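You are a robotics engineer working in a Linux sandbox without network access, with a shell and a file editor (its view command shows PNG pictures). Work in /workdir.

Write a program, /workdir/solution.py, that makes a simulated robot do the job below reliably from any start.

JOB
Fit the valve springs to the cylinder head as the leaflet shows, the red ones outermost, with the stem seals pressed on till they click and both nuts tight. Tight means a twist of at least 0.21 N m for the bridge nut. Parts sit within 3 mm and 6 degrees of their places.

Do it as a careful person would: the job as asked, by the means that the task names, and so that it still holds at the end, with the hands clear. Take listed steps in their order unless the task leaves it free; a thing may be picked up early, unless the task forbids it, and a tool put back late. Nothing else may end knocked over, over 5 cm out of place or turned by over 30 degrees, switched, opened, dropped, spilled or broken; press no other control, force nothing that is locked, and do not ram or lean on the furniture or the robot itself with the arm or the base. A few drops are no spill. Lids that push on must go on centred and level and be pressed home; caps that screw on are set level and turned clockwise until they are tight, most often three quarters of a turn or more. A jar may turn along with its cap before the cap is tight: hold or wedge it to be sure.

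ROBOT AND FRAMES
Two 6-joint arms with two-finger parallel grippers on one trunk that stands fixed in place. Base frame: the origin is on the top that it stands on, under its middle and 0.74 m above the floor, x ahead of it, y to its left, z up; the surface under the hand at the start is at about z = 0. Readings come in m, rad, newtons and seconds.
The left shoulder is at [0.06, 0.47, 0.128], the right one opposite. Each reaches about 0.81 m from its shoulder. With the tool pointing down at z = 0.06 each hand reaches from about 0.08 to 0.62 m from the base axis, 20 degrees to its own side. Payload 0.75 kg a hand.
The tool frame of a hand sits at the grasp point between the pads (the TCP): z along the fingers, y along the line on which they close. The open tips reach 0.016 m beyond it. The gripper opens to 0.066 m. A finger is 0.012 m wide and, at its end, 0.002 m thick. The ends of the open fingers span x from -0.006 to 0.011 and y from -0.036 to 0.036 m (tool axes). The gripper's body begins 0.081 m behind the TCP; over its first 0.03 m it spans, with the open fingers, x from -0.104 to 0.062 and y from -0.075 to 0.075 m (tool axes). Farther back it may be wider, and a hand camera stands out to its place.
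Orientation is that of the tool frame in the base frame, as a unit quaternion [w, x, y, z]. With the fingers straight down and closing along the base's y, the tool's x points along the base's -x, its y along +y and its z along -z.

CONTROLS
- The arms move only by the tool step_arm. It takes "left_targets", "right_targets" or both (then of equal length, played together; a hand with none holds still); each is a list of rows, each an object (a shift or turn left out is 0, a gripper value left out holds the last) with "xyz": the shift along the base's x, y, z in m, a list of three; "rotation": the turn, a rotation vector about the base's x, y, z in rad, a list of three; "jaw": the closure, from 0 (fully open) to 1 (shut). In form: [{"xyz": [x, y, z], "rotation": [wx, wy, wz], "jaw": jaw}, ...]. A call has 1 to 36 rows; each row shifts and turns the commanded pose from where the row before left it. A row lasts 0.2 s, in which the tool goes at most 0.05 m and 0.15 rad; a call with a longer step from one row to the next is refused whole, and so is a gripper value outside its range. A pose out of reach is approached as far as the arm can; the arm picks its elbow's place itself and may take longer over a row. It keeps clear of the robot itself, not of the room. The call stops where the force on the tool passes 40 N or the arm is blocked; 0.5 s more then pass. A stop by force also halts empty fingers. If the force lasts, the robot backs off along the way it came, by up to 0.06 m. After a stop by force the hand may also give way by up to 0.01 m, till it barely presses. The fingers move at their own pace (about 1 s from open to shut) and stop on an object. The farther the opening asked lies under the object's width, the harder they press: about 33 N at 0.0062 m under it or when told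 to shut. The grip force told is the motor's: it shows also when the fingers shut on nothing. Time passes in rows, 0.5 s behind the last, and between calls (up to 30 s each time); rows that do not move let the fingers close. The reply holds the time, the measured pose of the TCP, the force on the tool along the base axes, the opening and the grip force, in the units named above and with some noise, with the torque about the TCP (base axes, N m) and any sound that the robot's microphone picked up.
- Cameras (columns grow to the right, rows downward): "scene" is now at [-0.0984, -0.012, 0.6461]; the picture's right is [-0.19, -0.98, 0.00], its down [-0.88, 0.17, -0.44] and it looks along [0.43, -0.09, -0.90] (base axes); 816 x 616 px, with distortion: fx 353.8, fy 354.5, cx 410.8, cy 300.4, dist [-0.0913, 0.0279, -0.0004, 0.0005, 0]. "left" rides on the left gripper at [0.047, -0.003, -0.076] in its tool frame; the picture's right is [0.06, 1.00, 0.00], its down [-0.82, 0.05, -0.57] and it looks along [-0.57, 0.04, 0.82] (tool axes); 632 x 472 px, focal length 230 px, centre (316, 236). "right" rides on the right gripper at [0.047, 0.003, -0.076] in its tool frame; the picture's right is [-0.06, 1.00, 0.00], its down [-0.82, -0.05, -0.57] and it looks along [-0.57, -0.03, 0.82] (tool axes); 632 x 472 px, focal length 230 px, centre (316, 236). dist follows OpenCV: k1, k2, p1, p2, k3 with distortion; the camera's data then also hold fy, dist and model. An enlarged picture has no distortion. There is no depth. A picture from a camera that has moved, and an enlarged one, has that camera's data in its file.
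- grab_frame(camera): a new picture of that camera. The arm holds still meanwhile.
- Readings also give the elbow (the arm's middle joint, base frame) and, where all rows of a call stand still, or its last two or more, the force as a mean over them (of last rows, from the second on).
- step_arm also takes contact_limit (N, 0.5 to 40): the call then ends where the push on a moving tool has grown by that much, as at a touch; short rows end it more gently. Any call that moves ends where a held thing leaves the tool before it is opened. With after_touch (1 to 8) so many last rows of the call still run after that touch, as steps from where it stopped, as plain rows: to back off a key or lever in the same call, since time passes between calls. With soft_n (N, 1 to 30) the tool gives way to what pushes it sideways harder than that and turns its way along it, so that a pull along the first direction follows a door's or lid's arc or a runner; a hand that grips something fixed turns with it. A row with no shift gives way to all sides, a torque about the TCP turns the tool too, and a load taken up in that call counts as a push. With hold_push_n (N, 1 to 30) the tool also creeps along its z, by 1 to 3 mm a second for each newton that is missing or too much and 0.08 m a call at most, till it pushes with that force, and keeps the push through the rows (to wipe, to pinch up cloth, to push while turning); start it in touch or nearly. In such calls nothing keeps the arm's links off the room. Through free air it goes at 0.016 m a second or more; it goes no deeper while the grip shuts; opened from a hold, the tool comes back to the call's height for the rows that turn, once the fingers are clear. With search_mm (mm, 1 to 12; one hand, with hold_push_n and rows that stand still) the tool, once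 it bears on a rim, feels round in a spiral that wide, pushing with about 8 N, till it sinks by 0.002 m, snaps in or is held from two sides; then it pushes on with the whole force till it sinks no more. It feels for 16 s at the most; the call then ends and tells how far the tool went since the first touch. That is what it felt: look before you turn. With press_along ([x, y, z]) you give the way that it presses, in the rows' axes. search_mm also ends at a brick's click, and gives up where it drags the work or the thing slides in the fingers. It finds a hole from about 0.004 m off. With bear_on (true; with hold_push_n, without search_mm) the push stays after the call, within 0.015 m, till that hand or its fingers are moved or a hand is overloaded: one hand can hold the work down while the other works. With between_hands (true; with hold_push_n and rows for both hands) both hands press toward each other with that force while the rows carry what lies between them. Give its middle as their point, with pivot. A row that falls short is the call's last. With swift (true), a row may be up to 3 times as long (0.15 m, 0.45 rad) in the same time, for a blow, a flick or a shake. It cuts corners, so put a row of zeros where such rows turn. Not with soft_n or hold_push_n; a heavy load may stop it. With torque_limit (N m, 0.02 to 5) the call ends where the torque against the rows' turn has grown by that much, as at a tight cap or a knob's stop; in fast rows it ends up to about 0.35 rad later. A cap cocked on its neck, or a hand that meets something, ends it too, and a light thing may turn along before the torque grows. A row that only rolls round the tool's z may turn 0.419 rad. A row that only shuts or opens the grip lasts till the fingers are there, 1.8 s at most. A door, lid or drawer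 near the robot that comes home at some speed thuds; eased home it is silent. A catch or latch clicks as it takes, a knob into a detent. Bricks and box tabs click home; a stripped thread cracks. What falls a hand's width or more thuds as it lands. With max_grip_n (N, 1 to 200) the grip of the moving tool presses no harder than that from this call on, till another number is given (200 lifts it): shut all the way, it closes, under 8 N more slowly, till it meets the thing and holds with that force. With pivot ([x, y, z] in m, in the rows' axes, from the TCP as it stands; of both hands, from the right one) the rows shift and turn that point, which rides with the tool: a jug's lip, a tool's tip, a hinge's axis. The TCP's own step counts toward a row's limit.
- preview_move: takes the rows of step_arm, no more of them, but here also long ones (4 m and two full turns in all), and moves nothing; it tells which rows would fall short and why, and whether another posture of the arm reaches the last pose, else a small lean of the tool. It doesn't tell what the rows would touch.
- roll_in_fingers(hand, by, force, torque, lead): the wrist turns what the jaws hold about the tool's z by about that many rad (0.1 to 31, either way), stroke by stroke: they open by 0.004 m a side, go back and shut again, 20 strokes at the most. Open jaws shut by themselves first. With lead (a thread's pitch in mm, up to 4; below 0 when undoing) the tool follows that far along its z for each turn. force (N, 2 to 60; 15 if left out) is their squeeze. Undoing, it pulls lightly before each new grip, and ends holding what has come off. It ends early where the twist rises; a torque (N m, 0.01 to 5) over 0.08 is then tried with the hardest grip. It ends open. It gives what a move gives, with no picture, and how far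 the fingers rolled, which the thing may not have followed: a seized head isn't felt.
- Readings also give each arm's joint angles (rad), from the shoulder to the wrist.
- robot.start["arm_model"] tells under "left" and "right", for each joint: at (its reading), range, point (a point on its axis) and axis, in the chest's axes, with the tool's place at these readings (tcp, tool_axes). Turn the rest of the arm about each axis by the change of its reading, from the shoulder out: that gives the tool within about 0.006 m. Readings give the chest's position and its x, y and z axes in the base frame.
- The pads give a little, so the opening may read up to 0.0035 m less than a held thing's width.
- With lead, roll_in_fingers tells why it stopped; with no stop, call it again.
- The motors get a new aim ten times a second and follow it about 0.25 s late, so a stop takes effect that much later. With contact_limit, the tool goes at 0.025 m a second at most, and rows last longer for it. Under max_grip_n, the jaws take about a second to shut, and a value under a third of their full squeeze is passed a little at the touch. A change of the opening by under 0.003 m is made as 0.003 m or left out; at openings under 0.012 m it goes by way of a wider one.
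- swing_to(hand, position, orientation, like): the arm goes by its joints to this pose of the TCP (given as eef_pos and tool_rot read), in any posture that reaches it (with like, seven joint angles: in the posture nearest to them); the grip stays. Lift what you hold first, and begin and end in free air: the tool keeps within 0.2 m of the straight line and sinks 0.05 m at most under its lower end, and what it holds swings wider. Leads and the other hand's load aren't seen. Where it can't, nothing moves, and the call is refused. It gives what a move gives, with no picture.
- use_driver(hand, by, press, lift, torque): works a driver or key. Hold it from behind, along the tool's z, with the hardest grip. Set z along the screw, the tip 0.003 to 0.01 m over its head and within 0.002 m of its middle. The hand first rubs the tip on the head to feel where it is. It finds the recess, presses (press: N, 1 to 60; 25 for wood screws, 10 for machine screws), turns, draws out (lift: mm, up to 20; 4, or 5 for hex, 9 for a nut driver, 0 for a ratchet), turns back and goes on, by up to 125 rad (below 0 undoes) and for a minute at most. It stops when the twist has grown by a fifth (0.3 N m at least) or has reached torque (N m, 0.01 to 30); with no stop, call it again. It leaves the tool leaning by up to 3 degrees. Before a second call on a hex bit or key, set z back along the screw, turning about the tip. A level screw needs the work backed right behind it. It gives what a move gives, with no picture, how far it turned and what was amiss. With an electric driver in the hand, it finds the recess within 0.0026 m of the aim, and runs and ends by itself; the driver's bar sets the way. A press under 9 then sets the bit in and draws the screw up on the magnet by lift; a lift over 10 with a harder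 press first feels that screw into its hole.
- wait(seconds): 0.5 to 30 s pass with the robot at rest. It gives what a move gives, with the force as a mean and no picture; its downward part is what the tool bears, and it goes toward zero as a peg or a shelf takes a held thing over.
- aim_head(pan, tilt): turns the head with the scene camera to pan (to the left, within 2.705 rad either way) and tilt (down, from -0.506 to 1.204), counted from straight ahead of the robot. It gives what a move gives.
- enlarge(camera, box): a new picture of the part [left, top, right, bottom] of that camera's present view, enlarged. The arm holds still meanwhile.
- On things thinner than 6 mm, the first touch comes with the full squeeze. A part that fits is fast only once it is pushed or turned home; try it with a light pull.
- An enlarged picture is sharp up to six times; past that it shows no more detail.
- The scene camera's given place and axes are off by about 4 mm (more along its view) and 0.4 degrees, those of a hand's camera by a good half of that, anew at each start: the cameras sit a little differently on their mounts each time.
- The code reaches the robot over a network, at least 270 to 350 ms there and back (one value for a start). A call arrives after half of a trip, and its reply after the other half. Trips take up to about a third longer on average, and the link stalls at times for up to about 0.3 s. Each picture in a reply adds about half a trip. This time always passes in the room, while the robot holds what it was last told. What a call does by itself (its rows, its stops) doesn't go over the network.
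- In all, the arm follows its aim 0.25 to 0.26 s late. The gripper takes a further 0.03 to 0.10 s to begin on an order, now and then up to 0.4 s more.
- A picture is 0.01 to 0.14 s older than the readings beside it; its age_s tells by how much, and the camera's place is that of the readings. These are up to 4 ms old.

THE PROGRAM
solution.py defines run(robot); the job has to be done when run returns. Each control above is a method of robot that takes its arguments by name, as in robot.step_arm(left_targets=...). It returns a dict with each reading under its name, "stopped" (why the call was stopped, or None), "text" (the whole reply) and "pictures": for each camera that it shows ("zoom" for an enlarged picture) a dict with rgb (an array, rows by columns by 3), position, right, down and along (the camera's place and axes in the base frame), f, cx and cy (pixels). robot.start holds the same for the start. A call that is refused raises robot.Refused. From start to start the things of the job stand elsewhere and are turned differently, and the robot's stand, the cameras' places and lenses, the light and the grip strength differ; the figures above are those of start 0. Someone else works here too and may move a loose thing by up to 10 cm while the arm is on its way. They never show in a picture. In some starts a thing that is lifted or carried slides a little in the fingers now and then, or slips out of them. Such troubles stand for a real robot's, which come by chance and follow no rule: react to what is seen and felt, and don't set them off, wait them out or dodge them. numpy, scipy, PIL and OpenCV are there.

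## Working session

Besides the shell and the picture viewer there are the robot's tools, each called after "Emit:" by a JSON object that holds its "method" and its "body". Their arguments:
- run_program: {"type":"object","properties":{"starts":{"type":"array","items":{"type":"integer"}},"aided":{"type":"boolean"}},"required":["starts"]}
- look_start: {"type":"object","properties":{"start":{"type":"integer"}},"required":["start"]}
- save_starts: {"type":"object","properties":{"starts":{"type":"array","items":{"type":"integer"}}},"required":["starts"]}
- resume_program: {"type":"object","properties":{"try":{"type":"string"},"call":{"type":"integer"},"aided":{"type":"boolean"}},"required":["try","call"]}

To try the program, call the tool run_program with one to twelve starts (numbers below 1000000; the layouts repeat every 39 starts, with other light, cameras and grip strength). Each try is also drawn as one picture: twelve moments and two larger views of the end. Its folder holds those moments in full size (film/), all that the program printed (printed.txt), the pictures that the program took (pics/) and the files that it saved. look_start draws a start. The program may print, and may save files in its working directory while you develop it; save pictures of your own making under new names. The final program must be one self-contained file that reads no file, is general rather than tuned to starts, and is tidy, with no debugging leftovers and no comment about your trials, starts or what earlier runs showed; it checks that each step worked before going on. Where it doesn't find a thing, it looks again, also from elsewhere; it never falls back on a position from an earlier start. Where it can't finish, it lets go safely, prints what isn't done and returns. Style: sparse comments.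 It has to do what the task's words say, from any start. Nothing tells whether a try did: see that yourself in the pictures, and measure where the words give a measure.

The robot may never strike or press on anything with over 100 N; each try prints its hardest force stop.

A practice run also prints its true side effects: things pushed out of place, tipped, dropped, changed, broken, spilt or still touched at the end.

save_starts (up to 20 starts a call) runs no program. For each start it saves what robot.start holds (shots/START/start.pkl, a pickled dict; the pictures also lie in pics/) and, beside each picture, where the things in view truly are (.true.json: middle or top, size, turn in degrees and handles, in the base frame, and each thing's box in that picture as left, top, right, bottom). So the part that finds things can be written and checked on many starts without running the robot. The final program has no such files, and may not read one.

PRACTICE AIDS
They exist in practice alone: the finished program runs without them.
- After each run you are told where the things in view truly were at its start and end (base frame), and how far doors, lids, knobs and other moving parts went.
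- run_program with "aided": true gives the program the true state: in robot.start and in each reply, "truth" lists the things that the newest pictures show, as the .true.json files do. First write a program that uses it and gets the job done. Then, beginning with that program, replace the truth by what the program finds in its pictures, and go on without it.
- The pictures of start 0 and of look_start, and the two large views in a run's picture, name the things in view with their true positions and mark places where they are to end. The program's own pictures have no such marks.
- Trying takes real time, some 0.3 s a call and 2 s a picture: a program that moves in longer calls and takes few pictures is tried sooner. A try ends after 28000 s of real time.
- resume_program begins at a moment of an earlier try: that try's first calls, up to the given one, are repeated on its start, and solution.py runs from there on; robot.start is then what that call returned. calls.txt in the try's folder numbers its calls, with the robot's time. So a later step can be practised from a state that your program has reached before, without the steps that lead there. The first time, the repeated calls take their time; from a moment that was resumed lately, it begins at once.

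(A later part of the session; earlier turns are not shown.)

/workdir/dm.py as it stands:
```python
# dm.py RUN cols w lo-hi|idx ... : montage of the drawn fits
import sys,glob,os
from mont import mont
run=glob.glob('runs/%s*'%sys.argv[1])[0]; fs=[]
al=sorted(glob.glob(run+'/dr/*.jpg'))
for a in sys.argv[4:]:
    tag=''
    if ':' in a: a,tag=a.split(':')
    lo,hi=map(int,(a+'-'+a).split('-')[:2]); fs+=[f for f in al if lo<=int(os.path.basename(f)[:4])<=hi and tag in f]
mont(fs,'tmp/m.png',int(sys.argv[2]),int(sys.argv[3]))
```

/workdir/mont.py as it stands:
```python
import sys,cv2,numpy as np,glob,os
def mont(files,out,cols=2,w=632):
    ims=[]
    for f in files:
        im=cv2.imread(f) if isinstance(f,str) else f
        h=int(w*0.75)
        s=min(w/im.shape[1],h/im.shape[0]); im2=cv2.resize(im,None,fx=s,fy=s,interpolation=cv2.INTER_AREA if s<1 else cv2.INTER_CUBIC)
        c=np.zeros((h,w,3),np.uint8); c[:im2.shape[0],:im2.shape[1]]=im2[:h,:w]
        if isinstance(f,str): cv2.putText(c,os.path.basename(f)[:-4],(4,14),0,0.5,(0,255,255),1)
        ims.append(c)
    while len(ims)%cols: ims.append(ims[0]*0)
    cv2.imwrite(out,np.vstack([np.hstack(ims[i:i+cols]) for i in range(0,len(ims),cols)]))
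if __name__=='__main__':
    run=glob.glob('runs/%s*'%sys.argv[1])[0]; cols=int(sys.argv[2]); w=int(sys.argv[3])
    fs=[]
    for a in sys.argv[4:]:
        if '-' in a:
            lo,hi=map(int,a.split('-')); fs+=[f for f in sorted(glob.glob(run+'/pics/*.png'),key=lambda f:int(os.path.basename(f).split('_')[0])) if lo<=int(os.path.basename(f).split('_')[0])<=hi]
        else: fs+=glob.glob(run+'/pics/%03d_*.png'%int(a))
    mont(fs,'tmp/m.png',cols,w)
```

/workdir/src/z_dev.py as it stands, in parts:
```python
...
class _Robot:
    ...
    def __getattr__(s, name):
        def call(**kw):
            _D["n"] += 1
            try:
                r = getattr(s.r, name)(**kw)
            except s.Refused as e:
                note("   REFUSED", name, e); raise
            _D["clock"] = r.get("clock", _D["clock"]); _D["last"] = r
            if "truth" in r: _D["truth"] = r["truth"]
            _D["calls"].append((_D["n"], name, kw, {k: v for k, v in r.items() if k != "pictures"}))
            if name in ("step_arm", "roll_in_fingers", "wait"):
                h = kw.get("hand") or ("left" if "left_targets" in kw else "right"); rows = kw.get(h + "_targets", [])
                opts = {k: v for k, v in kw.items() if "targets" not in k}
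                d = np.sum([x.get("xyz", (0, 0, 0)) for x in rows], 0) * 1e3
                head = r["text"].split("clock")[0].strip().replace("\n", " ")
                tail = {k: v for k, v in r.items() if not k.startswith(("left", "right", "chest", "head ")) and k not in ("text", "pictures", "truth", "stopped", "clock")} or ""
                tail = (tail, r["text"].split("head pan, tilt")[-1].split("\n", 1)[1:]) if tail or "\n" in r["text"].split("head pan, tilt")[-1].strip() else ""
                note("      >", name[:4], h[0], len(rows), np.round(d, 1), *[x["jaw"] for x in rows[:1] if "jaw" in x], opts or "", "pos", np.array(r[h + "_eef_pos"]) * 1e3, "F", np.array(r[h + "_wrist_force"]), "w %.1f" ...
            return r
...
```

```bash
cd /workdir && cat > sm.sh <<'EOF'
#!/bin/bash
# sm.sh RUN_startK : condensed log
grep -E "#####|TROUBLE|TRUTH|  grip|rest cost|fitting cost|end real|REFUSED|Error|force stop|blocked|found" runs/$1/log.txt | cut -c1-${2:-150}
EOF
chmod +x sm.sh; ./sm.sh 016_start5
```

```text
  29    50   found bridge 0.44 [418.5 -459.0 17.2] t5
  29    50   found red spring 0.34 [339.5 266.7 34.1] t0
  29    50   found red spring 0.34 [328.9 130.6 34.4] t0
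  29    50   found blue spring 0.20 [299.3 334.9 35.9] t13
  29    50   found blue spring 0.14 [184.0 243.3 22.8] t45
  29    50   found seal 0.23 [351.8 352.4 7.1] t2
  29    50   found seal 0.20 [207.2 328.8 7.1] t3
  29    50   found seal 0.20 [261.3 231.9 21.0] t2
  29    50   found seal 0.11 [357.3 182.5 6.6] t1
  29    50   found nut 0.42 [217.3 -407.1 10.8] t29
  29    50   found nut 0.35 [325.9 -301.1 21.6] t0
  29    50   found retainer 0.46 [215.0 -346.7 4.9] t1
  29    50   found retainer 0.42 [422.7 -340.5 5.0] t1
  29    50   found retainer 0.42 [375.2 -269.4 18.9] t0
  29    50   found retainer 0.42 [425.7 -267.4 5.4] t1
  29    50 ##### seal -75 attempt 0
  33    75   grip seal tilt 1 lean 23 [ 3.31  0.   12.84] cost 0.4 [0.5 3.2 inf inf]
  39    88 TROUBLE the left arm was stopped: stopped in row 3 (left hand): the force on the tool passed its limit at 42 N (the readings are from after
  40    90 ##### seal -75 attempt 1
  44    95   grip seal tilt 1 lean 23 [ 3.31  0.   12.84] cost 0.5 [0.5 3.9 inf inf]
  53   112   fitting cost 0.5 lean 23
  67   135 TROUBLE the seal is caught on its way down
  68   138 ##### seal -75 attempt 2
  68   138   fitting cost 0.4 lean 23
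  83   157 TROUBLE the seal is caught on its way down
  84   159 ##### seal -75 attempt 3
  84   159   fitting cost 0.4 lean 23
 104   187   TRUTH stem seal [0.275, -0.125, 0.086] tilt 0
 115   217 ##### seal -25 attempt 0
 120   226   grip seal tilt 179 lean 38 [ 3.2  0.  13.7] cost 0.5 [inf inf 5.  8.2]
 129   242   fitting cost inf lean 135
 129   242   rest cost 11.6 (seal 0.00 [90.0 -20.0 6.5] t180, 'lean 45')
 135   260 ##### seal -25 attempt 1
 144   280   grip seal tilt 90 lean 21 [ 3.98  0.   14.67] cost 1.1 [inf inf  5. inf]
 152   302   fitting cost inf lean 75
 152   302   rest cost 5.0 (seal 0.00 [130.0 -100.0 7.6] t90, 'lean 16')
 159   324 ##### seal -25 attempt 2
 163   329   grip seal tilt 90 lean 45 [ 3.15  0.   12.95] cost 0.7 [0.8 5.5 6.2 inf]
 173   350   fitting cost 0.8 lean 46
 185   374 TROUBLE the seal is not in the hand
 186   377 ##### seal -25 attempt 3
 191   387   grip seal tilt 0 lean 15 [ 3.37  0.   14.32] cost 0.3 [0.1 5.2 inf inf]
 198   400   fitting cost 0.1 lean 21
 216   429   TRUTH stem seal [0.275, -0.075, 0.086] tilt 0
 228   460 ##### seal 25 attempt 0
 233   470   grip seal tilt 1 lean 0 [ 6.   0.  11.3] cost 0.3 [0.2 3.  inf inf]
 243   488   fitting cost 0.1 lean 1
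 262   518   TRUTH stem seal [0.275, -0.025, 0.086] tilt 0
 272   546 ##### seal 75 attempt 0
 283   552   found seal 0.15 [258.0 -463.4 21.0] t4
 287   565   grip seal tilt 178 lean 38 [ 3.2  0.  15.2] cost 0.6 [inf inf 5.  8.2]
 296   582 TROUBLE the right arm was stopped: stopped in row 2 (right hand): the force on the tool passed its limit at 43 N (the readings are from aft
 297   583 ##### seal 75 attempt 1
 301   588   grip seal tilt 179 lean 45 [ 3.15  0.   15.15] cost 0.9 [inf inf 5.5 9.1]
 311   607   fitting cost inf lean 135
 311   607   rest cost 7.3 (seal 0.00 [90.0 -80.0 7.6] t90, 'lean 45')
 318   629 ##### seal 75 attempt 2
 322   634   grip seal tilt 90 lean 38 [ 3.1  0.  14.5] cost 0.8 [1.  5.4 6.  inf]
 334   660   fitting cost 1.0 lean 53
 344   678 TROUBLE the seal is not in the hand
 345   682 ##### seal 75 attempt 3
 395   780   found seal 0.27 [265.7 -467.0 20.1] t179
 399   785   grip seal tilt 180 lean 38 [ 3.2  0.  15.2] cost 0.7 [ inf  inf  7.1 10.3]
 409   803   fitting cost inf lean 141
 409   803   rest cost 7.3 (seal 0.00 [90.0 -40.0 7.6] t90, 'lean 51')
 412   818 TROUBLE the seal is not in the hand
 413   820 ##### seal 75 attempt 4
 449   892   found seal 0.11 [240.1 -457.5 22.0] t89
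 457   906   grip seal tilt 90 lean 47 [ 0.65  0.   14.45] cost 1.5 [0.7 7.9 7.6 inf]
 465   923   fitting cost 0.8 lean 47
 486   960   TRUTH stem seal [0.275, 0.025, 0.086] tilt 0
 499   994 ##### red spring -75 attempt 0
 503   999   grip red spring tilt 0 lean 30 [10.    0.   18.56] cost 0.4 [0.3 3.2 inf]
 511  1016   fitting cost 0.4 lean 38
 523  1040 TROUBLE the red spring has not gone on
 524  1044 ##### red spring -75 attempt 1
 524  1044   fitting cost 0.3 lean 33
 549  1082   TRUTH red valve spring [0.275, -0.126, 0.092] tilt 0
 549  1082 ##### red spring 75 attempt 0
 553  1088   grip red spring tilt 0 lean 0 [3.5 0.  7.3] cost 0.0 [ 0.  3. inf]
 560  1102   fitting cost 0.0 lean 5
 578  1133   TRUTH red valve spring [0.275, 0.025, 0.092] tilt 0
 578  1133 ##### blue spring -25 attempt 0
 582  1140   grip blue spring tilt 7 lean 8 [3.5 0.  7.3] cost 0.0 [0.1 3.1 inf]
 591  1159   fitting cost 0.1 lean 19
 616  1200 TROUBLE the blue spring has not gone on
 617  1205 ##### blue spring -25 attempt 1
 617  1205   fitting cost 0.1 lean 18
 632  1229 TROUBLE the blue spring has not gone on
 633  1234 ##### blue spring -25 attempt 2
 633  1234   fitting cost 0.7 lean 40
 636  1242 TROUBLE the blue spring is not in the hand
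 637  1246 ##### blue spring -25 attempt 3
 645  1262   grip blue spring tilt 90 lean 45 [12.69  0.   16.49] cost 0.6 [0.6 5.7 6.9]
 654  1282   fitting cost 0.6 lean 45
 677  1327   TRUTH blue valve spring [0.275, -0.075, 0.092] tilt 0
 677  1327 TROUBLE the blue spring is not home
 678  1330 ##### blue spring -25 attempt 4
 683  1343   grip blue spring tilt 0 lean 0 [3.5 0.  7.3] cost 0.0 [0.  5.8 inf]
 693  1366   fitting cost 0.0 lean 5
 712  1397   TRUTH blue valve spring [0.275, -0.075, 0.092] tilt 0
 712  1397 ##### blue spring 25 attempt 0
 723  1405   found blue spring 0.11 [239.9 -89.2 84.4] t90
 727  1420   grip blue spring tilt 90 lean 53 [ 3.5  0.  11.8] cost 0.9 [0.5 3.4 inf]
 737  1442   fitting cost 0.5 lean 37
 751  1467 TROUBLE the blue spring is not in the hand
 752  1471 ##### blue spring 25 attempt 1
 797  1556   found blue spring 0.17 [264.9 -486.9 27.0] t91
 805  1571   grip blue spring tilt 90 lean 47 [ 3.5  0.  13.3] cost 0.7 [0.8 4.3 5.5]
 813  1590   fitting cost 0.8 lean 46
 833  1628   TRUTH blue valve spring [0.275, -0.025, 0.092] tilt 0
 833  1628 TROUBLE the blue spring is not home
 834  1632 ##### blue spring 25 attempt 2
 838  1639   grip blue spring tilt 0 lean 0 [ 3.5  0.  20.3] cost 0.0 [0.  4.4 inf]
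 848  1661   fitting cost 0.0 lean 7
 868  1695   TRUTH blue valve spring [0.275, -0.025, 0.092] tilt 0
 868  1695 ##### retainer 75 attempt 0
 872  1702   grip retainer tilt 1 lean 0 [ 3.5  0.  14.3] cost 0.2 [0.  3.  4.3 inf inf inf]
 880  1715   fitting cost 0.0 lean 0
 896  1736   TRUTH spring retainer [0.275, 0.025, 0.112] tilt 0
 896  1736 ##### retainer 25 attempt 0
 900  1742   grip retainer tilt 1 lean 0 [ 3.5  0.  14.3] cost 0.0 [0.  3.  4.3 inf inf inf]
 908  1754   fitting cost 0.0 lean 0
 927  1779   TRUTH spring retainer [0.276, -0.026, 0.112] tilt 0
 927  1779 ##### retainer -25 attempt 0
 931  1784   grip retainer tilt 0 lean 0 [ 3.5  0.  14.3] cost 0.0 [0.  3.  4.3 inf inf inf]
 940  1798   fitting cost 0.0 lean 1
 958  1820   TRUTH spring retainer [0.275, -0.075, 0.112] tilt 0
 958  1820 ##### retainer -75 attempt 0
 962  1826   grip retainer tilt 1 lean 0 [ 3.5  0.  14.3] cost 0.0 [0.  3.  4.3 inf inf inf]
 970  1838   fitting cost 0.0 lean 0
 985  1857   TRUTH spring retainer [0.276, -0.124, 0.112] tilt 0
 985  1857 ##### bridge 0 attempt 0
 989  1864   grip bridge tilt 6 lean 6 [ 3.5  0.  12.8] cost 0.0 [0. 3.]
 999  1880   fitting cost 0.0 lean 0
1000  1884 TROUBLE the right arm was stopped: stopped in row 7 (right hand): the held thing left the tool; the commanded pose is now the measured one
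1001  1886 ##### bridge 0 attempt 1
1001  1886   fitting cost 0.0 lean 0
1004  1892 TROUBLE the bridge is not in the hand
1005  1896 ##### bridge 0 attempt 2
1016  1903   found bridge 0.43 [423.5 -417.6 15.9] t4
1020  1916   grip bridge tilt 5 lean 5 [ 3.5  0.  12.8] cost 0.0 [0.  4.4]
1028  1930   fitting cost 0.0 lean 1
1048  1965   TRUTH spring bridge [0.275, -0.051, 0.122] tilt 0
1048  1965 ##### nut 113 attempt 0
1052  1972   grip nut tilt 28 lean 12 [-0.52  0.   13.78] cost 0.2 [inf 3.4 7.4 inf]
1060  1984   fitting cost inf lean 38
1060  1984   rest cost 3.5 (nut 0.00 [90.0 -100.0 7.5] t0, 'lean 38')
1067  2005 ##### nut 113 attempt 1
1072  2017   grip nut tilt 0 lean 0 [ 1.   0.  12.3] cost 0.1 [inf 3.7 inf inf]
1081  2030   fitting cost inf lean 0
1081  2030   rest cost 3.0 (nut 0.00 [110.0 -60.0 7.5] t0, 'lean 0')
1087  2047 ##### nut 113 attempt 2
1093  2066   grip nut tilt 0 lean 0 [ 1.   0.  12.3] cost 0.1 [0.  4.4 inf inf]
1105  2091   fitting cost 0.0 lean 1
    raise SystemError
SystemError
1120  2119 end real 2226 cpu 278
```

```bash
cd /workdir && sed -n '1,200p' runs/016_start6/log.txt | cut -c1-230 | sed -n '/#####/,$p' | head -70
```

```text
  29    48 ##### seal -75 attempt 0
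  29    48 === checkpoint sea-75_0 call 29 real 84
  30    65       > step l 1 [0. 0. 0.] 0.24242424242424243  pos [284.3  29.8 215.9] F [-0.6  2.6 -2. ] w 50.1   
  31    70       > step l 18 [  33.5  338.7 -162.3]  pos [316.5 367.9  61.7] F [ 3.7 -2.4 -1.4] w 50.1   
  32    70   sight spring board 0.14 0.03 [-0.04  0.17  8.23 -1.32 -0.09  0.37]
  32    70   recheck seal 0.00 [369.9 283.3 -5.5] t8 moved [ 13.54  -5.86 -12.39]
  33    70   recheck seal 0.42 [358.0 355.2 7.7] t1 moved [ 6.89 -1.13  1.25]
  33    70   grip seal tilt 1 lean 23 [ 3.31  0.   12.84] cost 0.4 [0.4 3.2 inf inf]
  34    73       > step l 1 [0. 0. 0.] 0.5878787878787879  pos [316.  368.2  61.5] F [ 2.2 -0.6  0.5] w 27.0   
  35    77       > step l 12 [ 28.6  -9.3 -28.9]  pos [347.2 361.1  37.6] F [1.  0.5 1.6] w 27.0   
  36    77   recheck seal 0.38 [357.3 354.5 7.3] t1 moved [-0.73 -0.76 -0.37]
  37    79       > step l 2 [-0.9 -1.8  0.9]  pos [346.8 360.7  36.4] F [2.  0.4 1.5] w 27.0   
  38    80       > step l 2 [-0.5  0.3 -6.1]  pos [346.3 359.8  31.8] F [ 0.7 -0.1  1.3] w 27.0   
  39    82       > step l 3 [  6.4   4.3 -12.7]  pos [349.8 359.   31.1] F [-1.   2.1  4.3] w 26.7 stopped in row 3 (left hand): the force on the tool passed its limit at 43 N (the readings are from after the stop); the commanded 
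  39    82 TROUBLE the left arm was stopped: stopped in row 3 (left hand): the force on the tool passed its limit at 43 N (the readings are from after the stop); the commanded pose is now the measured one
  40    83       > step l 5 [ 1.3 -2.1 33.4]  pos [348.2 358.9  59.1] F [-1.1 -0.1 -3.1] w 27.0   ({'stops so far': '1, the hardest at 43 N'}, ['stops so far: 1, the hardest at 43 N'])
  40    83 ##### seal -75 attempt 1
  40    83 === checkpoint sea-75_1 call 40 real 110
  41    85       > step l 1 [0. 0. 0.] 0.24242424242424243  pos [347.8 358.5  59.3] F [ 0.5  0.  -2.5] w 50.1   ({'stops so far': '1, the hardest at 43 N'}, ['stops so far: 1, the hardest at 43 N'])
  42    88       > step l 10 [-24.9   9.2   3.9]  pos [323.6 364.4  67.2] F [-3.1  0.1 -0.8] w 50.1   ({'stops so far': '1, the hardest at 43 N'}, ['stops so far: 1, the hardest at 43 N'])
  43    88   sight spring board 0.11 0.03 [ 2.44 -0.48  5.61 -0.86 -2.82  0.24]
  43    88   recheck seal 0.00 [363.9 289.7 2.8] t12 moved [ 7.48  0.56 -4.13]
  44    88   recheck seal 0.45 [358.1 355.1 7.8] t0 moved [0.75 0.65 0.46]
  44    88   grip seal tilt 0 lean 23 [ 3.31  0.   12.84] cost 0.5 [0.4 3.9 inf inf]
  45    91       > step l 1 [0. 0. 0.] 0.5878787878787879  pos [324.1 364.4  67.5] F [-1.3  0.2 -0.9] w 27.0   ({'stops so far': '1, the hardest at 43 N'}, ['stops so far: 1, the hardest at 43 N'])
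  46    94       > step l 12 [ 18.3  -3.9 -34. ]  pos [347.2 361.8  37.7] F [0.9 0.4 2.1] w 27.0   ({'stops so far': '1, the hardest at 43 N'}, ['stops so far: 1, the hardest at 43 N'])
  47    94   recheck seal 0.37 [357.4 354.5 7.2] t1 moved [-0.66 -0.69 -0.56]
  48    96       > step l 2 [ 3.6 -4.4  2.4]  pos [346.2 360.1  35.8] F [-3.   1.9  0.4] w 27.0   ({'stops so far': '1, the hardest at 43 N'}, ['stops so far: 1, the hardest at 43 N'])
  49    98       > step l 2 [-4.5  2.4 -7.5]  pos [346.3 360.1  32.7] F [1.1 0.7 0.9] w 27.0   ({'stops so far': '1, the hardest at 43 N'}, ['stops so far: 1, the hardest at 43 N'])
  50    99       > step l 3 [  6.5   4.1 -13.3]  pos [349.7 359.1  31.4] F [-1.   1.2  3.9] w 26.7 stopped in row 3 (left hand): the force on the tool passed its limit at 45 N (the readings are from after the stop); the commanded 
  50    99 TROUBLE the left arm was stopped: stopped in row 3 (left hand): the force on the tool passed its limit at 45 N (the readings are from after the stop); the commanded pose is now the measured one
  51   101       > step l 5 [ 1.3 -2.1 33.4]  pos [349.1 358.7  57.7] F [-0.3  0.3 -2.3] w 27.0   ({'stops so far': '2, the hardest at 45 N'}, ['stops so far: 2, the hardest at 45 N'])
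  51   101 ##### seal -75 attempt 2
  51   101 === checkpoint sea-75_2 call 51 real 127
  52   102       > step l 1 [0. 0. 0.] 0.24242424242424243  pos [348.8 358.4  58.7] F [-0.7 -0.7 -1.9] w 50.1   ({'stops so far': '2, the hardest at 45 N'}, ['stops so far: 2, the hardest at 45 N'])
  53   105       > step l 10 [-25.5   9.9   5.2]  pos [322.4 365.1  68.9] F [-4.   0.5 -0.6] w 50.1   ({'stops so far': '2, the hardest at 45 N'}, ['stops so far: 2, the hardest at 45 N'])
  54   105   sight spring board 0.15 0.03 [ 3.19  0.51  9.18 -1.28 -0.02 -1.03]
  54   105   recheck seal 0.02 [381.2 275.0 -14.6] t4 moved [ 24.86 -14.09 -21.51]
  55   105   recheck seal 0.45 [358.0 355.3 7.8] t1 moved [0.62 0.85 0.62]
  55   105   grip seal tilt 1 lean 23 [ 3.31  0.   12.84] cost 0.4 [0.4 4.6 inf inf]
  56   108       > step l 1 [0. 0. 0.] 0.5878787878787879  pos [323.  366.   69.2] F [-1.8  1.2 -1.5] w 27.0   ({'stops so far': '2, the hardest at 45 N'}, ['stops so far: 2, the hardest at 45 N'])
  57   112       > step l 12 [ 19.4  -4.5 -35.7]  pos [346.8 362.1  36.9] F [ 1.1 -0.3  3. ] w 27.0   ({'stops so far': '2, the hardest at 45 N'}, ['stops so far: 2, the hardest at 45 N'])
  58   112   recheck seal 0.38 [357.5 354.3 7.3] t1 moved [-0.53 -0.95 -0.49]
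  59   114       > step l 2 [ 2.1 -4.5  3.5]  pos [346.7 359.9  36.2] F [ 0.4  1.  -0.2] w 27.0   ({'stops so far': '2, the hardest at 45 N'}, ['stops so far: 2, the hardest at 45 N'])
  60   115       > step l 2 [-3.   2.3 -8. ]  pos [345.5 360.3  33. ] F [0.4 0.3 1.9] w 27.0   ({'stops so far': '2, the hardest at 45 N'}, ['stops so far: 2, the hardest at 45 N'])
  61   116       > step l 3 [ 10.5   1.8 -10.9]  pos [350.5 358.7  31.2] F [ 0.6 -0.4  2.7] w 26.8 stopped in row 3 (left hand): the force on the tool passed its limit at 44 N (the readings are from after the stop); the commanded 
  61   116 TROUBLE the left arm was stopped: stopped in row 3 (left hand): the force on the tool passed its limit at 44 N (the readings are from after the stop); the commanded pose is now the measured one
  62   118       > step l 5 [ 1.3 -2.1 33.4]  pos [348.3 358.   57.6] F [ 0.1 -0.4 -2.8] w 27.0   ({'stops so far': '3, the hardest at 45 N'}, ['stops so far: 3, the hardest at 45 N'])
  62   118 ##### seal -75 attempt 3
  62   118 === checkpoint sea-75_3 call 62 real 143
  63   120       > step l 1 [0. 0. 0.] 0.24242424242424243  pos [348.  357.9  58. ] F [ 0.3 -0.5 -2. ] w 50.1   ({'stops so far': '3, the hardest at 45 N'}, ['stops so far: 3, the hardest at 45 N'])
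  64   122       > step l 9 [-24.6  10.6   5.4]  pos [324.1 366.7  68.6] F [-3.1  1.8 -0.8] w 50.1   ({'stops so far': '3, the hardest at 45 N'}, ['stops so far: 3, the hardest at 45 N'])
  65   122   sight spring board 0.17 0.03 [ 5.36 -0.2   6.72 -1.21 -1.09 -1.75]
  65   122   recheck seal 0.00 [349.3 298.2 20.8] t18 moved [-7.08  9.01 13.88]
  66   122   recheck seal 0.46 [358.1 355.3 7.6] t1 moved [0.61 0.95 0.29]
  66   122   grip seal tilt 1 lean 23 [ 3.31  0.   12.84] cost 0.4 [0.4 5.3 inf inf]
  67   126       > step l 1 [0. 0. 0.] 0.5878787878787879  pos [324.6 366.5  68.9] F [-1.7  0.3  0.3] w 27.0   ({'stops so far': '3, the hardest at 45 N'}, ['stops so far: 3, the hardest at 45 N'])
  68   129       > step l 12 [ 17.8  -6.1 -35.6]  pos [347.1 360.7  36.1] F [-0.2  0.5  2.1] w 27.0   ({'stops so far': '3, the hardest at 45 N'}, ['stops so far: 3, the hardest at 45 N'])
  69   129   recheck seal 0.40 [357.5 354.4 7.2] t1 moved [-0.64 -0.92 -0.44]
  70   131       > step l 2 [-0.7 -0.8 -3.8]  pos [346.6 360.5  33.3] F [ 0.5 -0.4  1.7] w 27.0   ({'stops so far': '3, the hardest at 45 N'}, ['stops so far: 3, the hardest at 45 N'])
  71   132       > step l 3 [  6.3   3.8 -13.6]  pos [350.1 359.6  31.5] F [0.5 2.1 3. ] w 26.7 stopped in row 3 (left hand): the force on the tool passed its limit at 44 N (the readings are from after the stop); the commanded pos
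  71   132 TROUBLE the left arm was stopped: stopped in row 3 (left hand): the force on the tool passed its limit at 44 N (the readings are from after the stop); the commanded pose is now the measured one
  72   134       > step l 5 [ 1.3 -2.1 33.4]  pos [348.5 358.6  57.9] F [-0.8  0.6 -2.8] w 27.0   ({'stops so far': '4, the hardest at 45 N'}, ['stops so far: 4, the hardest at 45 N'])
  72   134 ##### seal -75 attempt 4
  72   134 === checkpoint sea-75_4 call 72 real 158
  73   136       > step l 1 [0. 0. 0.] 0.24242424242424243  pos [348.3 358.5  58.7] F [ 0.1  0.5 -2.4] w 50.1   ({'stops so far': '4, the hardest at 45 N'}, ['stops so far: 4, the hardest at 45 N'])
  74   139       > step l 10 [-24.8  10.    5. ]  pos [323.9 366.2  68.6] F [-4.4  1.2 -0.5] w 50.1   ({'stops so far': '4, the hardest at 45 N'}, ['stops so far: 4, the hardest at 45 N'])
  75   139   sight spring board 0.10 0.03 [-4.28  0.61  7.34 -1.21 -0.7  -2.37]
  75   139   recheck seal 0.02 [375.3 284.5 -3.4] t11 moved [ 18.87  -4.63 -10.3 ]
  76   139   recheck seal 0.46 [358.1 355.3 7.7] t1 moved [0.67 0.94 0.51]
```

```bash
cd /workdir && ./py dm.py 016_start6 3 520 32-39; cp tmp/m.png tmp/a.png; head -12 runs/016_start6/log.txt | cut -c1-200; sed -n '/#####/,$p' runs/016_start5/log.txt | head -14 | cut -c1-220; ls runs/016_start6/pics | head -70 | tail -20; ls runs/016_start6/film
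```

```text
   1     2       > step l 8 [-138.7   98.3   55. ]  pos [251.1 470.4 296.5] F [ 2.5 -1.   2.7] w 66.0   
   2     5       > step r 8 [-146.6   -1.1   91.6]  pos [ 252.5 -471.5  296.4] F [2.  0.1 2.5] w 66.0   
  12     6 overview head 0.72 [ 0.27 -0.05] 0.2
  12     6 overview spring board 0.71 [0.29 0.24] 0.2
  12     6 overview retainer board 0.62 [ 0.33 -0.36] 3.6
  12     6 overview leaflet 0.77 [0.47 0.02] 4.6
  13    18       > step r 15 [  3.9 348.6 -66.7]  pos [ 253.1 -125.5  226.2] F [-2.2 -4.3 -2.1] w 66.0   
  14    20       > step r 1 [0. 0. 0.] 0.4545454545454546  pos [ 253.3 -124.1  226.6] F [-1.7 -3.6 -2. ] w 36.0   
  15    20 fingers right 0.6536812859542998 [-0.35 -0.42 -0.23  2.52  1.4   0.69]
  16    20   sight head 0.18 0.03 [ 0.34 -2.31 -2.8  -1.7   1.26 -0.75]
  16    20   sight head 0.61 0.14 [-5.09  6.65  3.97  2.13  0.76 -1.16]
  16    20   offsets [ 0.12  0.3  -0.11 -1.67  1.2  -0.98] [ 0.27 -0.05  0.  ] [-0. -0. -0. -0. -0. -0.]
  29    50 ##### seal -75 attempt 0
  29    50 === checkpoint sea-75_0 call 29 real 93
  30    71       > step l 1 [0. 0. 0.] 0.24242424242424243  pos [288.9  29.2 210.7] F [-1.5  2.6 -1.4] w 50.1   
  31    75       > step l 17 [  45.1  359.2 -153. ]  pos [332.7 387.   64.6] F [ 3.8 -1.8  0.3] w 50.1   
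  32    75   sight spring board 0.06 0.03 [ 0.53 -4.19 -6.84  0.97 -1.66  1.24]
  32    75   recheck blue spring 0.00 [293.8 329.6 20.5] t8 moved [ -5.48  -5.36 -15.42]
  33    75   recheck seal 0.42 [358.7 351.9 7.8] t1 moved [ 6.91 -0.44  0.66]
  33    75   grip seal tilt 1 lean 23 [ 3.31  0.   12.84] cost 0.4 [0.5 3.2 inf inf]
  34    79       > step l 1 [0. 0. 0.] 0.5878787878787879  pos [332.2 387.7  64.4] F [ 3.3 -0.7  0. ] w 26.9   
  35    84       > step l 18 [ 18.  -31.4 -29. ]  pos [352.8 360.   39.7] F [ 1.6 -0.1  2. ] w 26.9   
  36    84   recheck seal 0.16 [357.3 351.7 6.9] t0 moved [-1.4  -0.2  -0.84]
  37    86       > step l 2 [-1.  -2.9  2.7]  pos [351.2 357.9  38.8] F [ 2.6 -1.   1.2] w 26.9   
  38    87       > step l 2 [-0.3  1.5 -7.4]  pos [349.9 358.   34.2] F [-0.4 -0.3  1.3] w 26.9   
  39    88       > step l 3 [  8.8   0.2 -10.9]  pos [355.3 356.7  33.2] F [ 1.5 -0.1  3.7] w 26.9 stopped in row 3 (left hand): the force on the tool passed its limit at 42 N (the readings are from after the stop); the 
059_zoom.json
059_zoom.png
067_left.json
067_left.png
068_zoom.json
068_zoom.png
072_zoom.json
072_zoom.png
081_left.json
081_left.png
082_zoom.json
082_zoom.png
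086_zoom.json
086_zoom.png
093_left.json
093_left.png
094_zoom.json
094_zoom.png
098_zoom.json
098_zoom.png
00_0s.png
01_7s.png
02_33s.png
03_48s.png
04_77s.png
05_89s.png
06_106s.png
07_118s.png
08_140s.png
09_157s.png
10_185s.png
11_204s.png
```

View /workdir/tmp/a.png

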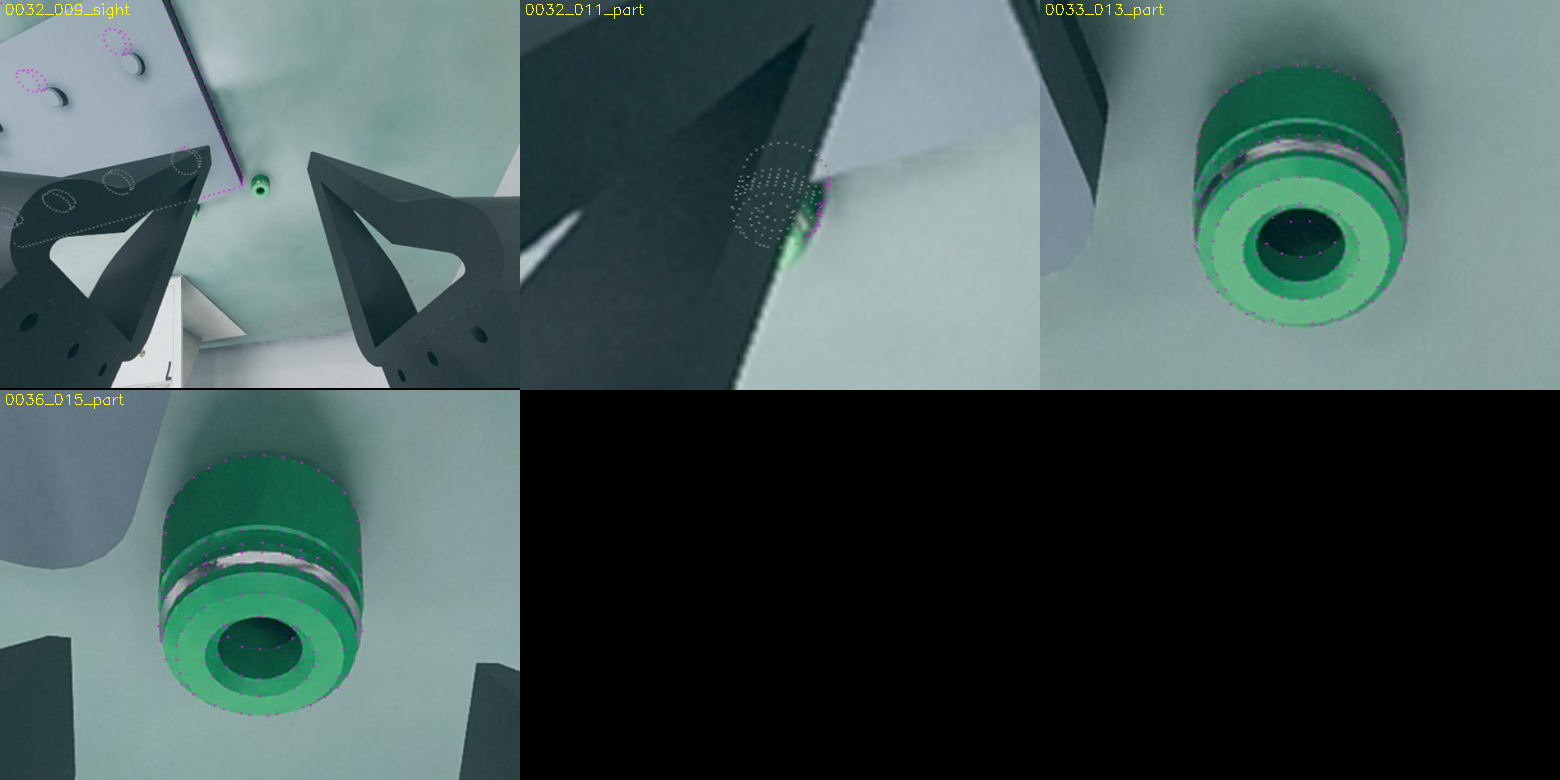

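```bash
cd /workdir && sed -i 's/("text", "pictures", "truth", "stopped", "clock")} or ""/("text", "pictures", "truth", "stopped", "clock", "stops so far")} or ""/; /tail = (tail, r\["text"\]/d' src/z_dev.py && cat > lv.sh <<'EOF'
#!/bin/bash
# lv.sh RUN_startK lo hi [width]
awk -v a=$2 -v b=$3 '$1>=a && $1<=b' runs/$1/log.txt | grep -v checkpoint | sed -E "s/\(\{'stops so far.*//; s/'press_along': \[0, 0, -1\]//; s/ +/ /g; s/\[ /[/g" | cut -c1-${4:-170}
EOF
chmod +x lv.sh; ./lv.sh 016_start5 53 115
```

```text
 53 112 recheck seal 0.43 [361.5 351.0 37.6] t0 moved [1.09 -0.84 -0.03]
 53 112 held [4.06 -0.03 13.73] [-0.39 0.01 -0.92] width 14.0
 53 112 fitting cost 0.5 lean 23
 54 118 > step l 22 [-80.6 -481. 104.6] pos [280.9 -120.4 148.9] F [-4. 10. -1.8] w 14.0 
 55 118 sight head 0.61 0.03 [-1.53 0.59 -0.51 0.2 0.29 0.1 ]
 56 118 recheck seal 0.39 [275.9 -129.2 136.6] t1 moved [0.08 -0.1 -0.29]
 56 118 held [4.08 0.01 14.05] [-0.39 -0. -0.92] width 14.0
 57 120 > step l 3 [-1.9 1.6 -1.1] pos [276.3 -122.2 135.3] F [4.2 -9.9 2. ] w 14.0 
 58 122 > step l 2 [2.3 1.2 0.7] pos [277.7 -121.9 135.5] F [3.6 -11.1 1.2] w 14.0 
 59 122 sight head 0.63 0.03 [-0.59 0.39 -0.3 0.01 0.02 0.12]
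 60 122 recheck seal 0.40 [272.4 -130.3 123.6] t0 moved [0.08 0.03 0.12]
 60 122 held [4.1 -0. 14.02] [-0.39 -0. -0.92] width 14.0
 61 124 > step l 2 [-2.2 -0.1 -0.8] pos [277.8 -121.4 135. ] F [4.8 -10.8 1.8] w 14.0 
 62 125 > step l 2 [-1. -0. 0.1] pos [276.5 -120.7 134.6] F [1.8 -4.3 -1.2] w 14.0 
 63 126 > step l 2 [2.5 0.5 0.4] pos [276.9 -121.6 136. ] F [2.9 -8.7 1.2] w 14.0 
 64 128 > step l 2 [0.3 -1.9 -11.8] pos [277. -121.5 135.9] F [-3.2 8.5 -1.6] w 14.0 
 65 131 > step l 12 [-2. 1. -10.7] pos [276.7 -120.4 117.4] F [3.6 -9.2 1.7] w 14.0 
 65 131 over seat [-0.31 0.68 20.91] tilt 0.4
 66 134 > step l 9 [0. -0.9 -22.1] pos [276.6 -121.2 108.9] F [0.8 -0.9 2.3] w 14.0 
 66 134 over seat [-0.31 -0.1 12.43] tilt 0.4
 67 135 > step l 5 [0.6 0.1 -6.3] pos [276.4 -121.2 105.9] F [-0.6 -0.1 3.5] w 14.0 
 67 135 over seat [-0.5 -0.06 9.41] tilt 0.2
 67 135 TROUBLE the seal is caught on its way down
 68 138 > step l 5 [0.1 -1.5 35.4] pos [276.8 -121.9 133.1] F [-2.2 6.3 -0.9] w 14.0 
 68 138 ##### seal -75 attempt 2
 68 138 fitting cost 0.4 lean 23
 69 140 > step l 7 [1.5 4. 28.5] pos [277.3 -120.9 148.6] F [4.4 -11.5 1.2] w 14.0 
 70 140 sight head 0.60 0.03 [-0.37 0.29 0.24 0.21 0.08 0.1 ]
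 71 140 recheck seal 0.38 [271.8 -129.6 136.8] t0 moved [0.01 -0.02 0.09]
 71 140 held [4.09 -0. 14.04] [-0.39 -0. -0.92] width 14.0
 72 142 > step l 3 [-2.3 -1.3 -12.5] pos [277.2 -121.4 136.3] F [3.7 -10.9 1.4] w 14.0 
 73 142 sight head 0.62 0.03 [-0.08 0.02 0.01 -0.05 -0.05 0.11]
 74 142 recheck seal 0.39 [272.1 -130.2 124.5] t0 moved [-0.11 0.02 0.12]
 74 142 held [4.11 -0. 14.02] [-0.39 -0. -0.92] width 14.0
 75 145 > step l 2 [-0.4 0.1 -1.1] pos [276.5 -121.2 134.7] F [2.6 -7.7 0.5] w 14.0 
 76 146 > step l 2 [1.2 0.4 0.3] pos [278.1 -121. 135.5] F [4.4 -11.6 0.8] w 14.0 
 77 147 > step l 2 [-0.7 -2.3 -11.2] pos [277.5 -121.7 136.9] F [-1.4 3.5 0.2] w 14.0 
 78 148 > step l 2 [0.7 3.2 -3.6] pos [276.3 -120.3 133.5] F [1.5 -4.7 0.5] w 14.0 
 79 150 > step l 2 [0.9 -2.8 4.9] pos [277. -120.2 133.9] F [-3.1 7.1 -1.5] w 14.0 
 80 151 > step l 2 [-0.8 -0.8 0.8] pos [277. -121.4 138.8] F [-3.2 10.4 -2.2] w 14.0 
 81 152 > step l 2 [-0.3 2.3 9.2] pos [276.9 -121.4 134.9] F [4. -10.5 1.2] w 14.0 
 82 155 > step l 11 [0.1 -0.5 -24. ] pos [276.5 -120.4 120.4] F [-1.5 3.7 -2.9] w 14.0 
 82 155 over seat [-0.46 0.6 23.93] tilt 0.4
 83 157 > step l 4 [1.1 -2.6 -4.5] pos [276.6 -120.9 121. ] F [-2.6 8.4 -1.7] w 14.0 
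 83 157 over seat [-0.37 0.09 24.54] tilt 0.4
 83 157 TROUBLE the seal is caught on its way down
 84 159 > step l 5 [-0.4 1.3 29.7] pos [277. -121.2 149.5] F [-2.8 10.7 -2. ] w 14.0 
 84 159 ##### seal -75 attempt 3
 84 159 fitting cost 0.4 lean 23
 85 160 > step l 2 [0.3 0.3 0.7] pos [277.1 -120.5 151. ] F [-3.2 9. -2.3] w 14.0 
 86 160 sight head 0.60 0.03 [0. -0.2 0.04 0.13 0.08 -0.01]
 87 160 recheck seal 0.40 [271.7 -129.5 139.5] t0 moved [0.01 -0.05 -0.03]
 87 160 held [4.09 -0. 14.07] [-0.39 -0. -0.92] width 14.0
 88 163 > step l 3 [-0.6 1.1 -3.5] pos [277.5 -122. 135. ] F [3.4 -11.3 1.6] w 14.0 
 89 163 sight head 0.64 0.03 [-0.03 -0.07 -0.06 -0.05 -0.06 0.04]
 90 163 recheck seal 0.41 [272.4 -130.9 123.2] t0 moved [-0. 0.06 0.07]
 90 163 held [4.12 0.01 13.99] [-0.39 -0. -0.92] width 14.0
 91 165 > step l 2 [0.2 1.2 -0.6] pos [276. -120.4 133. ] F [3.5 -11.1 0.9] w 14.0 
 92 167 > step l 2 [2. -2.8 -9.7] pos [277.3 -121.9 136.9] F [-3.2 10. -1.8] w 14.0 
 93 168 > step l 2 [-1.4 2.2 10.2] pos [277.2 -121.5 134.2] F [4.1 -11.4 1.2] w 14.0 
 94 171 > step l 11 [-1.1 -0.8 -19.2] pos [275.9 -120.8 118.5] F [3. -9.4 1.2] w 14.0 
 94 171 over seat [-1.09 0.33 22.14] tilt 0.2
 95 172 > step l 3 [2. -2.3 -14.2] pos [276.5 -121.4 117.6] F [-0.6 1.2 2.3] w 14.0 
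 95 172 over seat [-0.42 -0.32 21.26] tilt 0.5
 96 175 > step l 9 [-1.3 1.5 -20.5] pos [276.4 -121.3 102.9] F [-2.3 5.3 7.3] w 14.0 
 96 175 over seat [-0.34 -0.08 6.48] tilt 0.3
 97 175 sight head 0.59 0.03 [-0.03 0.3 0.3 0.08 -0.08 0.07]
 98 175 recheck seal 0.26 [271.5 -130.0 91.0] t0 moved [-0.11 0.01 -0.12]
 98 175 held [4.12 0.01 14. ] [-0.4 -0. -0.92] width 14.0
 98 175 over seat [0.21 -0.03 6.5 ] tilt 0.5
 99 180 > step l 12 [0. 0. 0.] {'hold_push_n': 26.0, } pos [277.1 -125.8 90.3] F [-3.4 10.1 24.1] w 14.0 
 100 183 > step l 12 [0. 0. 0.] {'hold_push_n': 1.0, } pos [277.1 -125.1 90.6] F [0.7 0. 3.6] w 14.0 
 101 184 > step l 1 [0. 0. 0.] 0.606060606060606 pos [282.2 -123.3 90.8] F [3. -6.8 8.5] w 25.8 
 102 187 > step l 8 [6.4 0.6 40.6] pos [281.4 -119.5 117.6] F [-4. 8.9 -2. ] w 26.0 
 103 187 sight head 0.59 0.03 [-0.1 -0.17 -0.01 -0.04 -0.02 -0. ]
 104 187 recheck seal 0.30 [271.2 -129.8 85.7] t0 moved [-0.1 0.21 1.18]
 104 187 TRUTH stem seal [0.275, -0.125, 0.086] tilt 0
 104 187 over seat [-0.1 0.21 1.18] tilt 0.4
 105 189 > step r 1 [0. 0. 0.] 0.696969696969697 pos [257.9 -461.5 299.9] F [-0.7 -0.5 -0.9] w 19.9 
 106 196 > step l 30 [-39.1 602.1 170.3] pos [245.9 479.2 299.9] F [2.1 -1.2 2. ] w 26.0 
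 107 200 > step r 18 [9.6 345. -150.4] pos [269.3 -118.2 150. ] F [0.7 -1. 1.6] w 19.9 
 108 200 sight head 0.64 0.03 [-0.16 -0.42 -0.29 -0.01 -0.02 -0.04]
 109 204 > step r 9 [1.1 1.7 -25.8] pos [270.2 -116. 123.9] F [-0.2 0.9 2.4] w 19.9 
 110 205 > step r 1 [0. 0. 0.] 0.8712121212121212 pos [270.7 -115.8 123.3] F [1.7 -0.2 1.1] w 8.1 
 111 206 > step r 2 [0.9 -0.9 3.1] pos [270.4 -116.2 122.6] F [1.8 2.1 0.7] w 8.1 
 112 210 > step r 15 [0. 0. 0.] {'hold_push_n': 26.0, } pos [270.2 -116.6 109.3] F [-4.7 -7.4 28. ] w 8.1 ({'heard': 'snap', 'stops so far': '1, the hardest at 42 N'}, ['
 113 213 > step r 12 [0. 0. 0.] {'hold_push_n': 1.0, } pos [268.8 -119. 109.5] F [-2.2 -3.4 4.5] w 8.1 
 114 215 > step r 7 [0.9 2.1 51.9] pos [269.4 -117.4 148.1] F [0.7 0. -2.7] w 8.1 
 115 217 > step r 1 [0. 0. 0.] 0.696969696969697 pos [269.4 -117.2 150.1] F [-0.9 0.2 -2.4] w 19.9 
 115 217 ##### seal -25 attempt 0
```

```bash
cd /workdir && ./lv.sh 016_start5 129 136; echo; ./lv.sh 016_start5 173 186; echo; ./lv.sh 016_start5 334 345; echo;  ./lv.sh 016_start5 409 413
```

```text
 129 242 recheck seal 0.20 [209.9 331.3 31.8] t172 moved [0.8 1.4 -4.66]
 129 242 held [-0.11 0.08 17.59] [-0.71 -0.02 0.7 ] width 14.0
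 129 242 fitting cost inf lean 135
 129 242 rest cost 11.6 (seal 0.00 [90.0 -20.0 6.5] t180, 'lean 45')
 130 252 > step l 34 [-129.5 -323.9 -18. ] pos [92.7 -1.3 36.2] F [0.7 -0.2 1.4] w 14.0 
 131 252 recheck seal 0.11 [87.6 -20.9 10.7] t177 moved [-3.74 -3.48 -17.12]
 131 252 held [-9.19 0.76 33.55] [-0.68 -0.01 0.73] width 14.0
 132 254 > step l 2 [0.5 -7. 5.6] pos [93.1 -3.8 37.1] F [-1.2 4.4 0.6] w 14.0 
 133 256 > step l 8 [0. 0. 0.] {'hold_push_n': 1.5, } pos [93.2 -5.5 30.1] F [0. 2.2 1.5] w 14.0 
 134 257 > step l 1 [0. 0. 0.] 0.606060606060606 pos [93.3 -5.2 28.9] F [-2.1 2.6 1.5] w 26.0 
 135 260 > step l 8 [2.7 -4.1 46.7] pos [94.2 -7.7 63.7] F [-0.8 0.7 -3.1] w 26.0 
 135 260 ##### seal -25 attempt 1
 136 261 > step r 1 [0. 0. 0.] 0.24242424242424243 pos [256. -460.3 298.3] F [1.1 0.1 0.4] w 50.1 

 173 350 recheck seal 0.15 [129.9 -98.8 38.4] t90 moved [0.38 -0.11 0.15]
 173 350 held [1.78 -0.01 11.51] [-0.71 -0.01 -0.7 ] width 14.6
 173 350 fitting cost 0.8 lean 46
 174 359 > step r 36 [129.4 26.6 103.5] pos [238.2 -77.6 139.8] F [0. -0.1 -2.7] w 14.3 
 175 362 > step r 11 [20.1 -4.8 -7.8] pos [259.7 -78.3 145.6] F [-0.5 -0.3 2.8] w 14.3 
 176 362 sight head 0.64 0.03 [-1.69 1.11 -0.51 -0.05 -0.2 -0.13]
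 177 362 recheck seal 0.22 [275.4 -81.1 135.5] t2 moved [0.41 0.01 -0.32]
 177 362 held [1.62 -0.06 11.95] [-0.72 -0.05 -0.69] width 14.3
 178 366 > step r 3 [-6.4 2.5 -13.6] pos [257.7 -77.8 131. ] F [1.2 0.6 1.7] w 14.3 
 179 367 > step r 2 [-0. 3.1 11. ] pos [256. -77. 130.8] F [0.1 0.1 -2.5] w 14.3 
 180 367 sight head 0.62 0.03 [-0.8 0.39 -0.41 -0.01 -0. -0.18]
 181 367 recheck seal 0.21 [271.4 -79.4 122.6] t0 moved [-0.07 0.12 0.13]
 181 367 held [1.64 -0.02 11.89] [-0.72 -0.05 -0.69] width 14.3
 182 371 > step r 11 [0.5 -4. -31.6] pos [255.8 -77.8 111.5] F [0.7 0.6 2.1] w 14.3 
 182 371 over seat [-0.42 0.03 19.85] tilt 0.3
 183 374 > step r 8 [0.5 -0.3 -13.9] pos [255.9 -78. 98.6] F [-1.8 -0.5 4.6] w 14.3 
 183 374 over seat [-0.24 0.15 7.22] tilt 0.2
 184 374 sight head 0.67 0.03 [-0.63 0.35 -0.65 0.06 0.13 -0.11]
 185 374 recheck seal 0.04 [273.0 -79.3 89.8] t4 moved [1.58 0.11 -1. ]
 185 374 TROUBLE the seal is not in the hand
 186 377 > step r 5 [0.3 4.6 40.9] pos [255.9 -77.5 124. ] F [1.2 -0.3 -2.6] w 14.3 
 186 377 ##### seal -25 attempt 3

 334 660 recheck seal 0.08 [89.6 -85.8 39.4] t90 moved [1.02 1.04 -0.44]
 334 660 held [2.04 0.05 15.17] [-0.8 -0. -0.6] width 14.3
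 334 660 fitting cost 1.0 lean 53
 335 665 > step r 36 [155.5 47.1 104.4] pos [87.3 -65.2 210.7] F [0.2 -2. -3.6] w 14.3 
 336 668 > step r 10 [10.9 33.7 -20.1] pos [96.7 -33.7 196. ] F [1.5 6.2 1.2] w 14.0 
 337 668 sight head 0.66 0.03 [-0.23 -0.31 1.66 0.37 0.02 0.23]
 338 668 recheck seal 0.10 [101.9 -48.2 179.6] t70 moved [0.08 -0.18 -0.02]
 338 668 held [2.07 -0.06 15.19] [-0.8 0. -0.6] width 14.0
 339 675 > step r 24 [156.3 53.2 -62.1] pos [252.2 18. 140.7] F [-1.2 0.7 1. ] w 14.0 
 340 676 > step r 2 [2.8 4.1 1.2] pos [252.6 18.1 136.2] F [-0.8 -3.6 0.5] w 14.0 
 341 677 > step r 2 [1.8 0.2 -1.2] pos [254.9 17.6 135. ] F [-1. -5.1 -0.1] w 14.0 
 342 678 > step r 2 [-0.6 1.5 -0.4] pos [255. 18.7 135.1] F [-0.4 -3.5 0.3] w 14.0 
 343 678 sight head 0.60 0.03 [-1.19 -0.27 -1.67 -0.17 0.05 -0.24]
 344 678 recheck seal 0.04 [274.0 21.4 124.2] t7 moved [0.65 1.81 -1.27]
 344 678 TROUBLE the seal is not in the hand
 345 682 > step r 5 [-1.2 -1.1 39.8] pos [255.9 19.3 161.9] F [-0.3 -0.4 -3. ] w 14.0 
 345 682 ##### seal 75 attempt 3

 409 803 recheck seal 0.13 [265.2 -460.4 24.4] t177 moved [0.36 4.88 -17.84]
 409 803 held [-5.44 -0.61 33.83] [-0.63 0.05 0.78] width 14.6
 409 803 fitting cost inf lean 141
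 409 803 rest cost 7.3 (seal 0.00 [90.0 -40.0 7.6] t90, 'lean 51')
 410 813 > step r 36 [-136.8 393.2 124. ] pos [145.6 -89.4 181.2] F [0.8 1.4 2.4] w 14.6 
 411 818 > step r 19 [-74.7 19.7 -140. ] pos [68.8 -69.9 41.5] F [-0.5 -0.8 1.7] w 14.6 
 412 818 recheck seal 0.04 [83.9 -55.4 30.4] t88 moved [-7.94 -13.44 2.16]
 412 818 TROUBLE the seal is not in the hand
 413 820 > step r 5 [-1. 6.4 39.9] pos [68.7 -69. 70.2] F [-0.9 -0.4 -3.7] w 14.6 
 413 820 ##### seal 75 attempt 4
```

```bash
cd /workdir && ./py dm.py 016_start5 4 400 173-191:part 334-344:part 409-412:part
```

```text
(no output)
```

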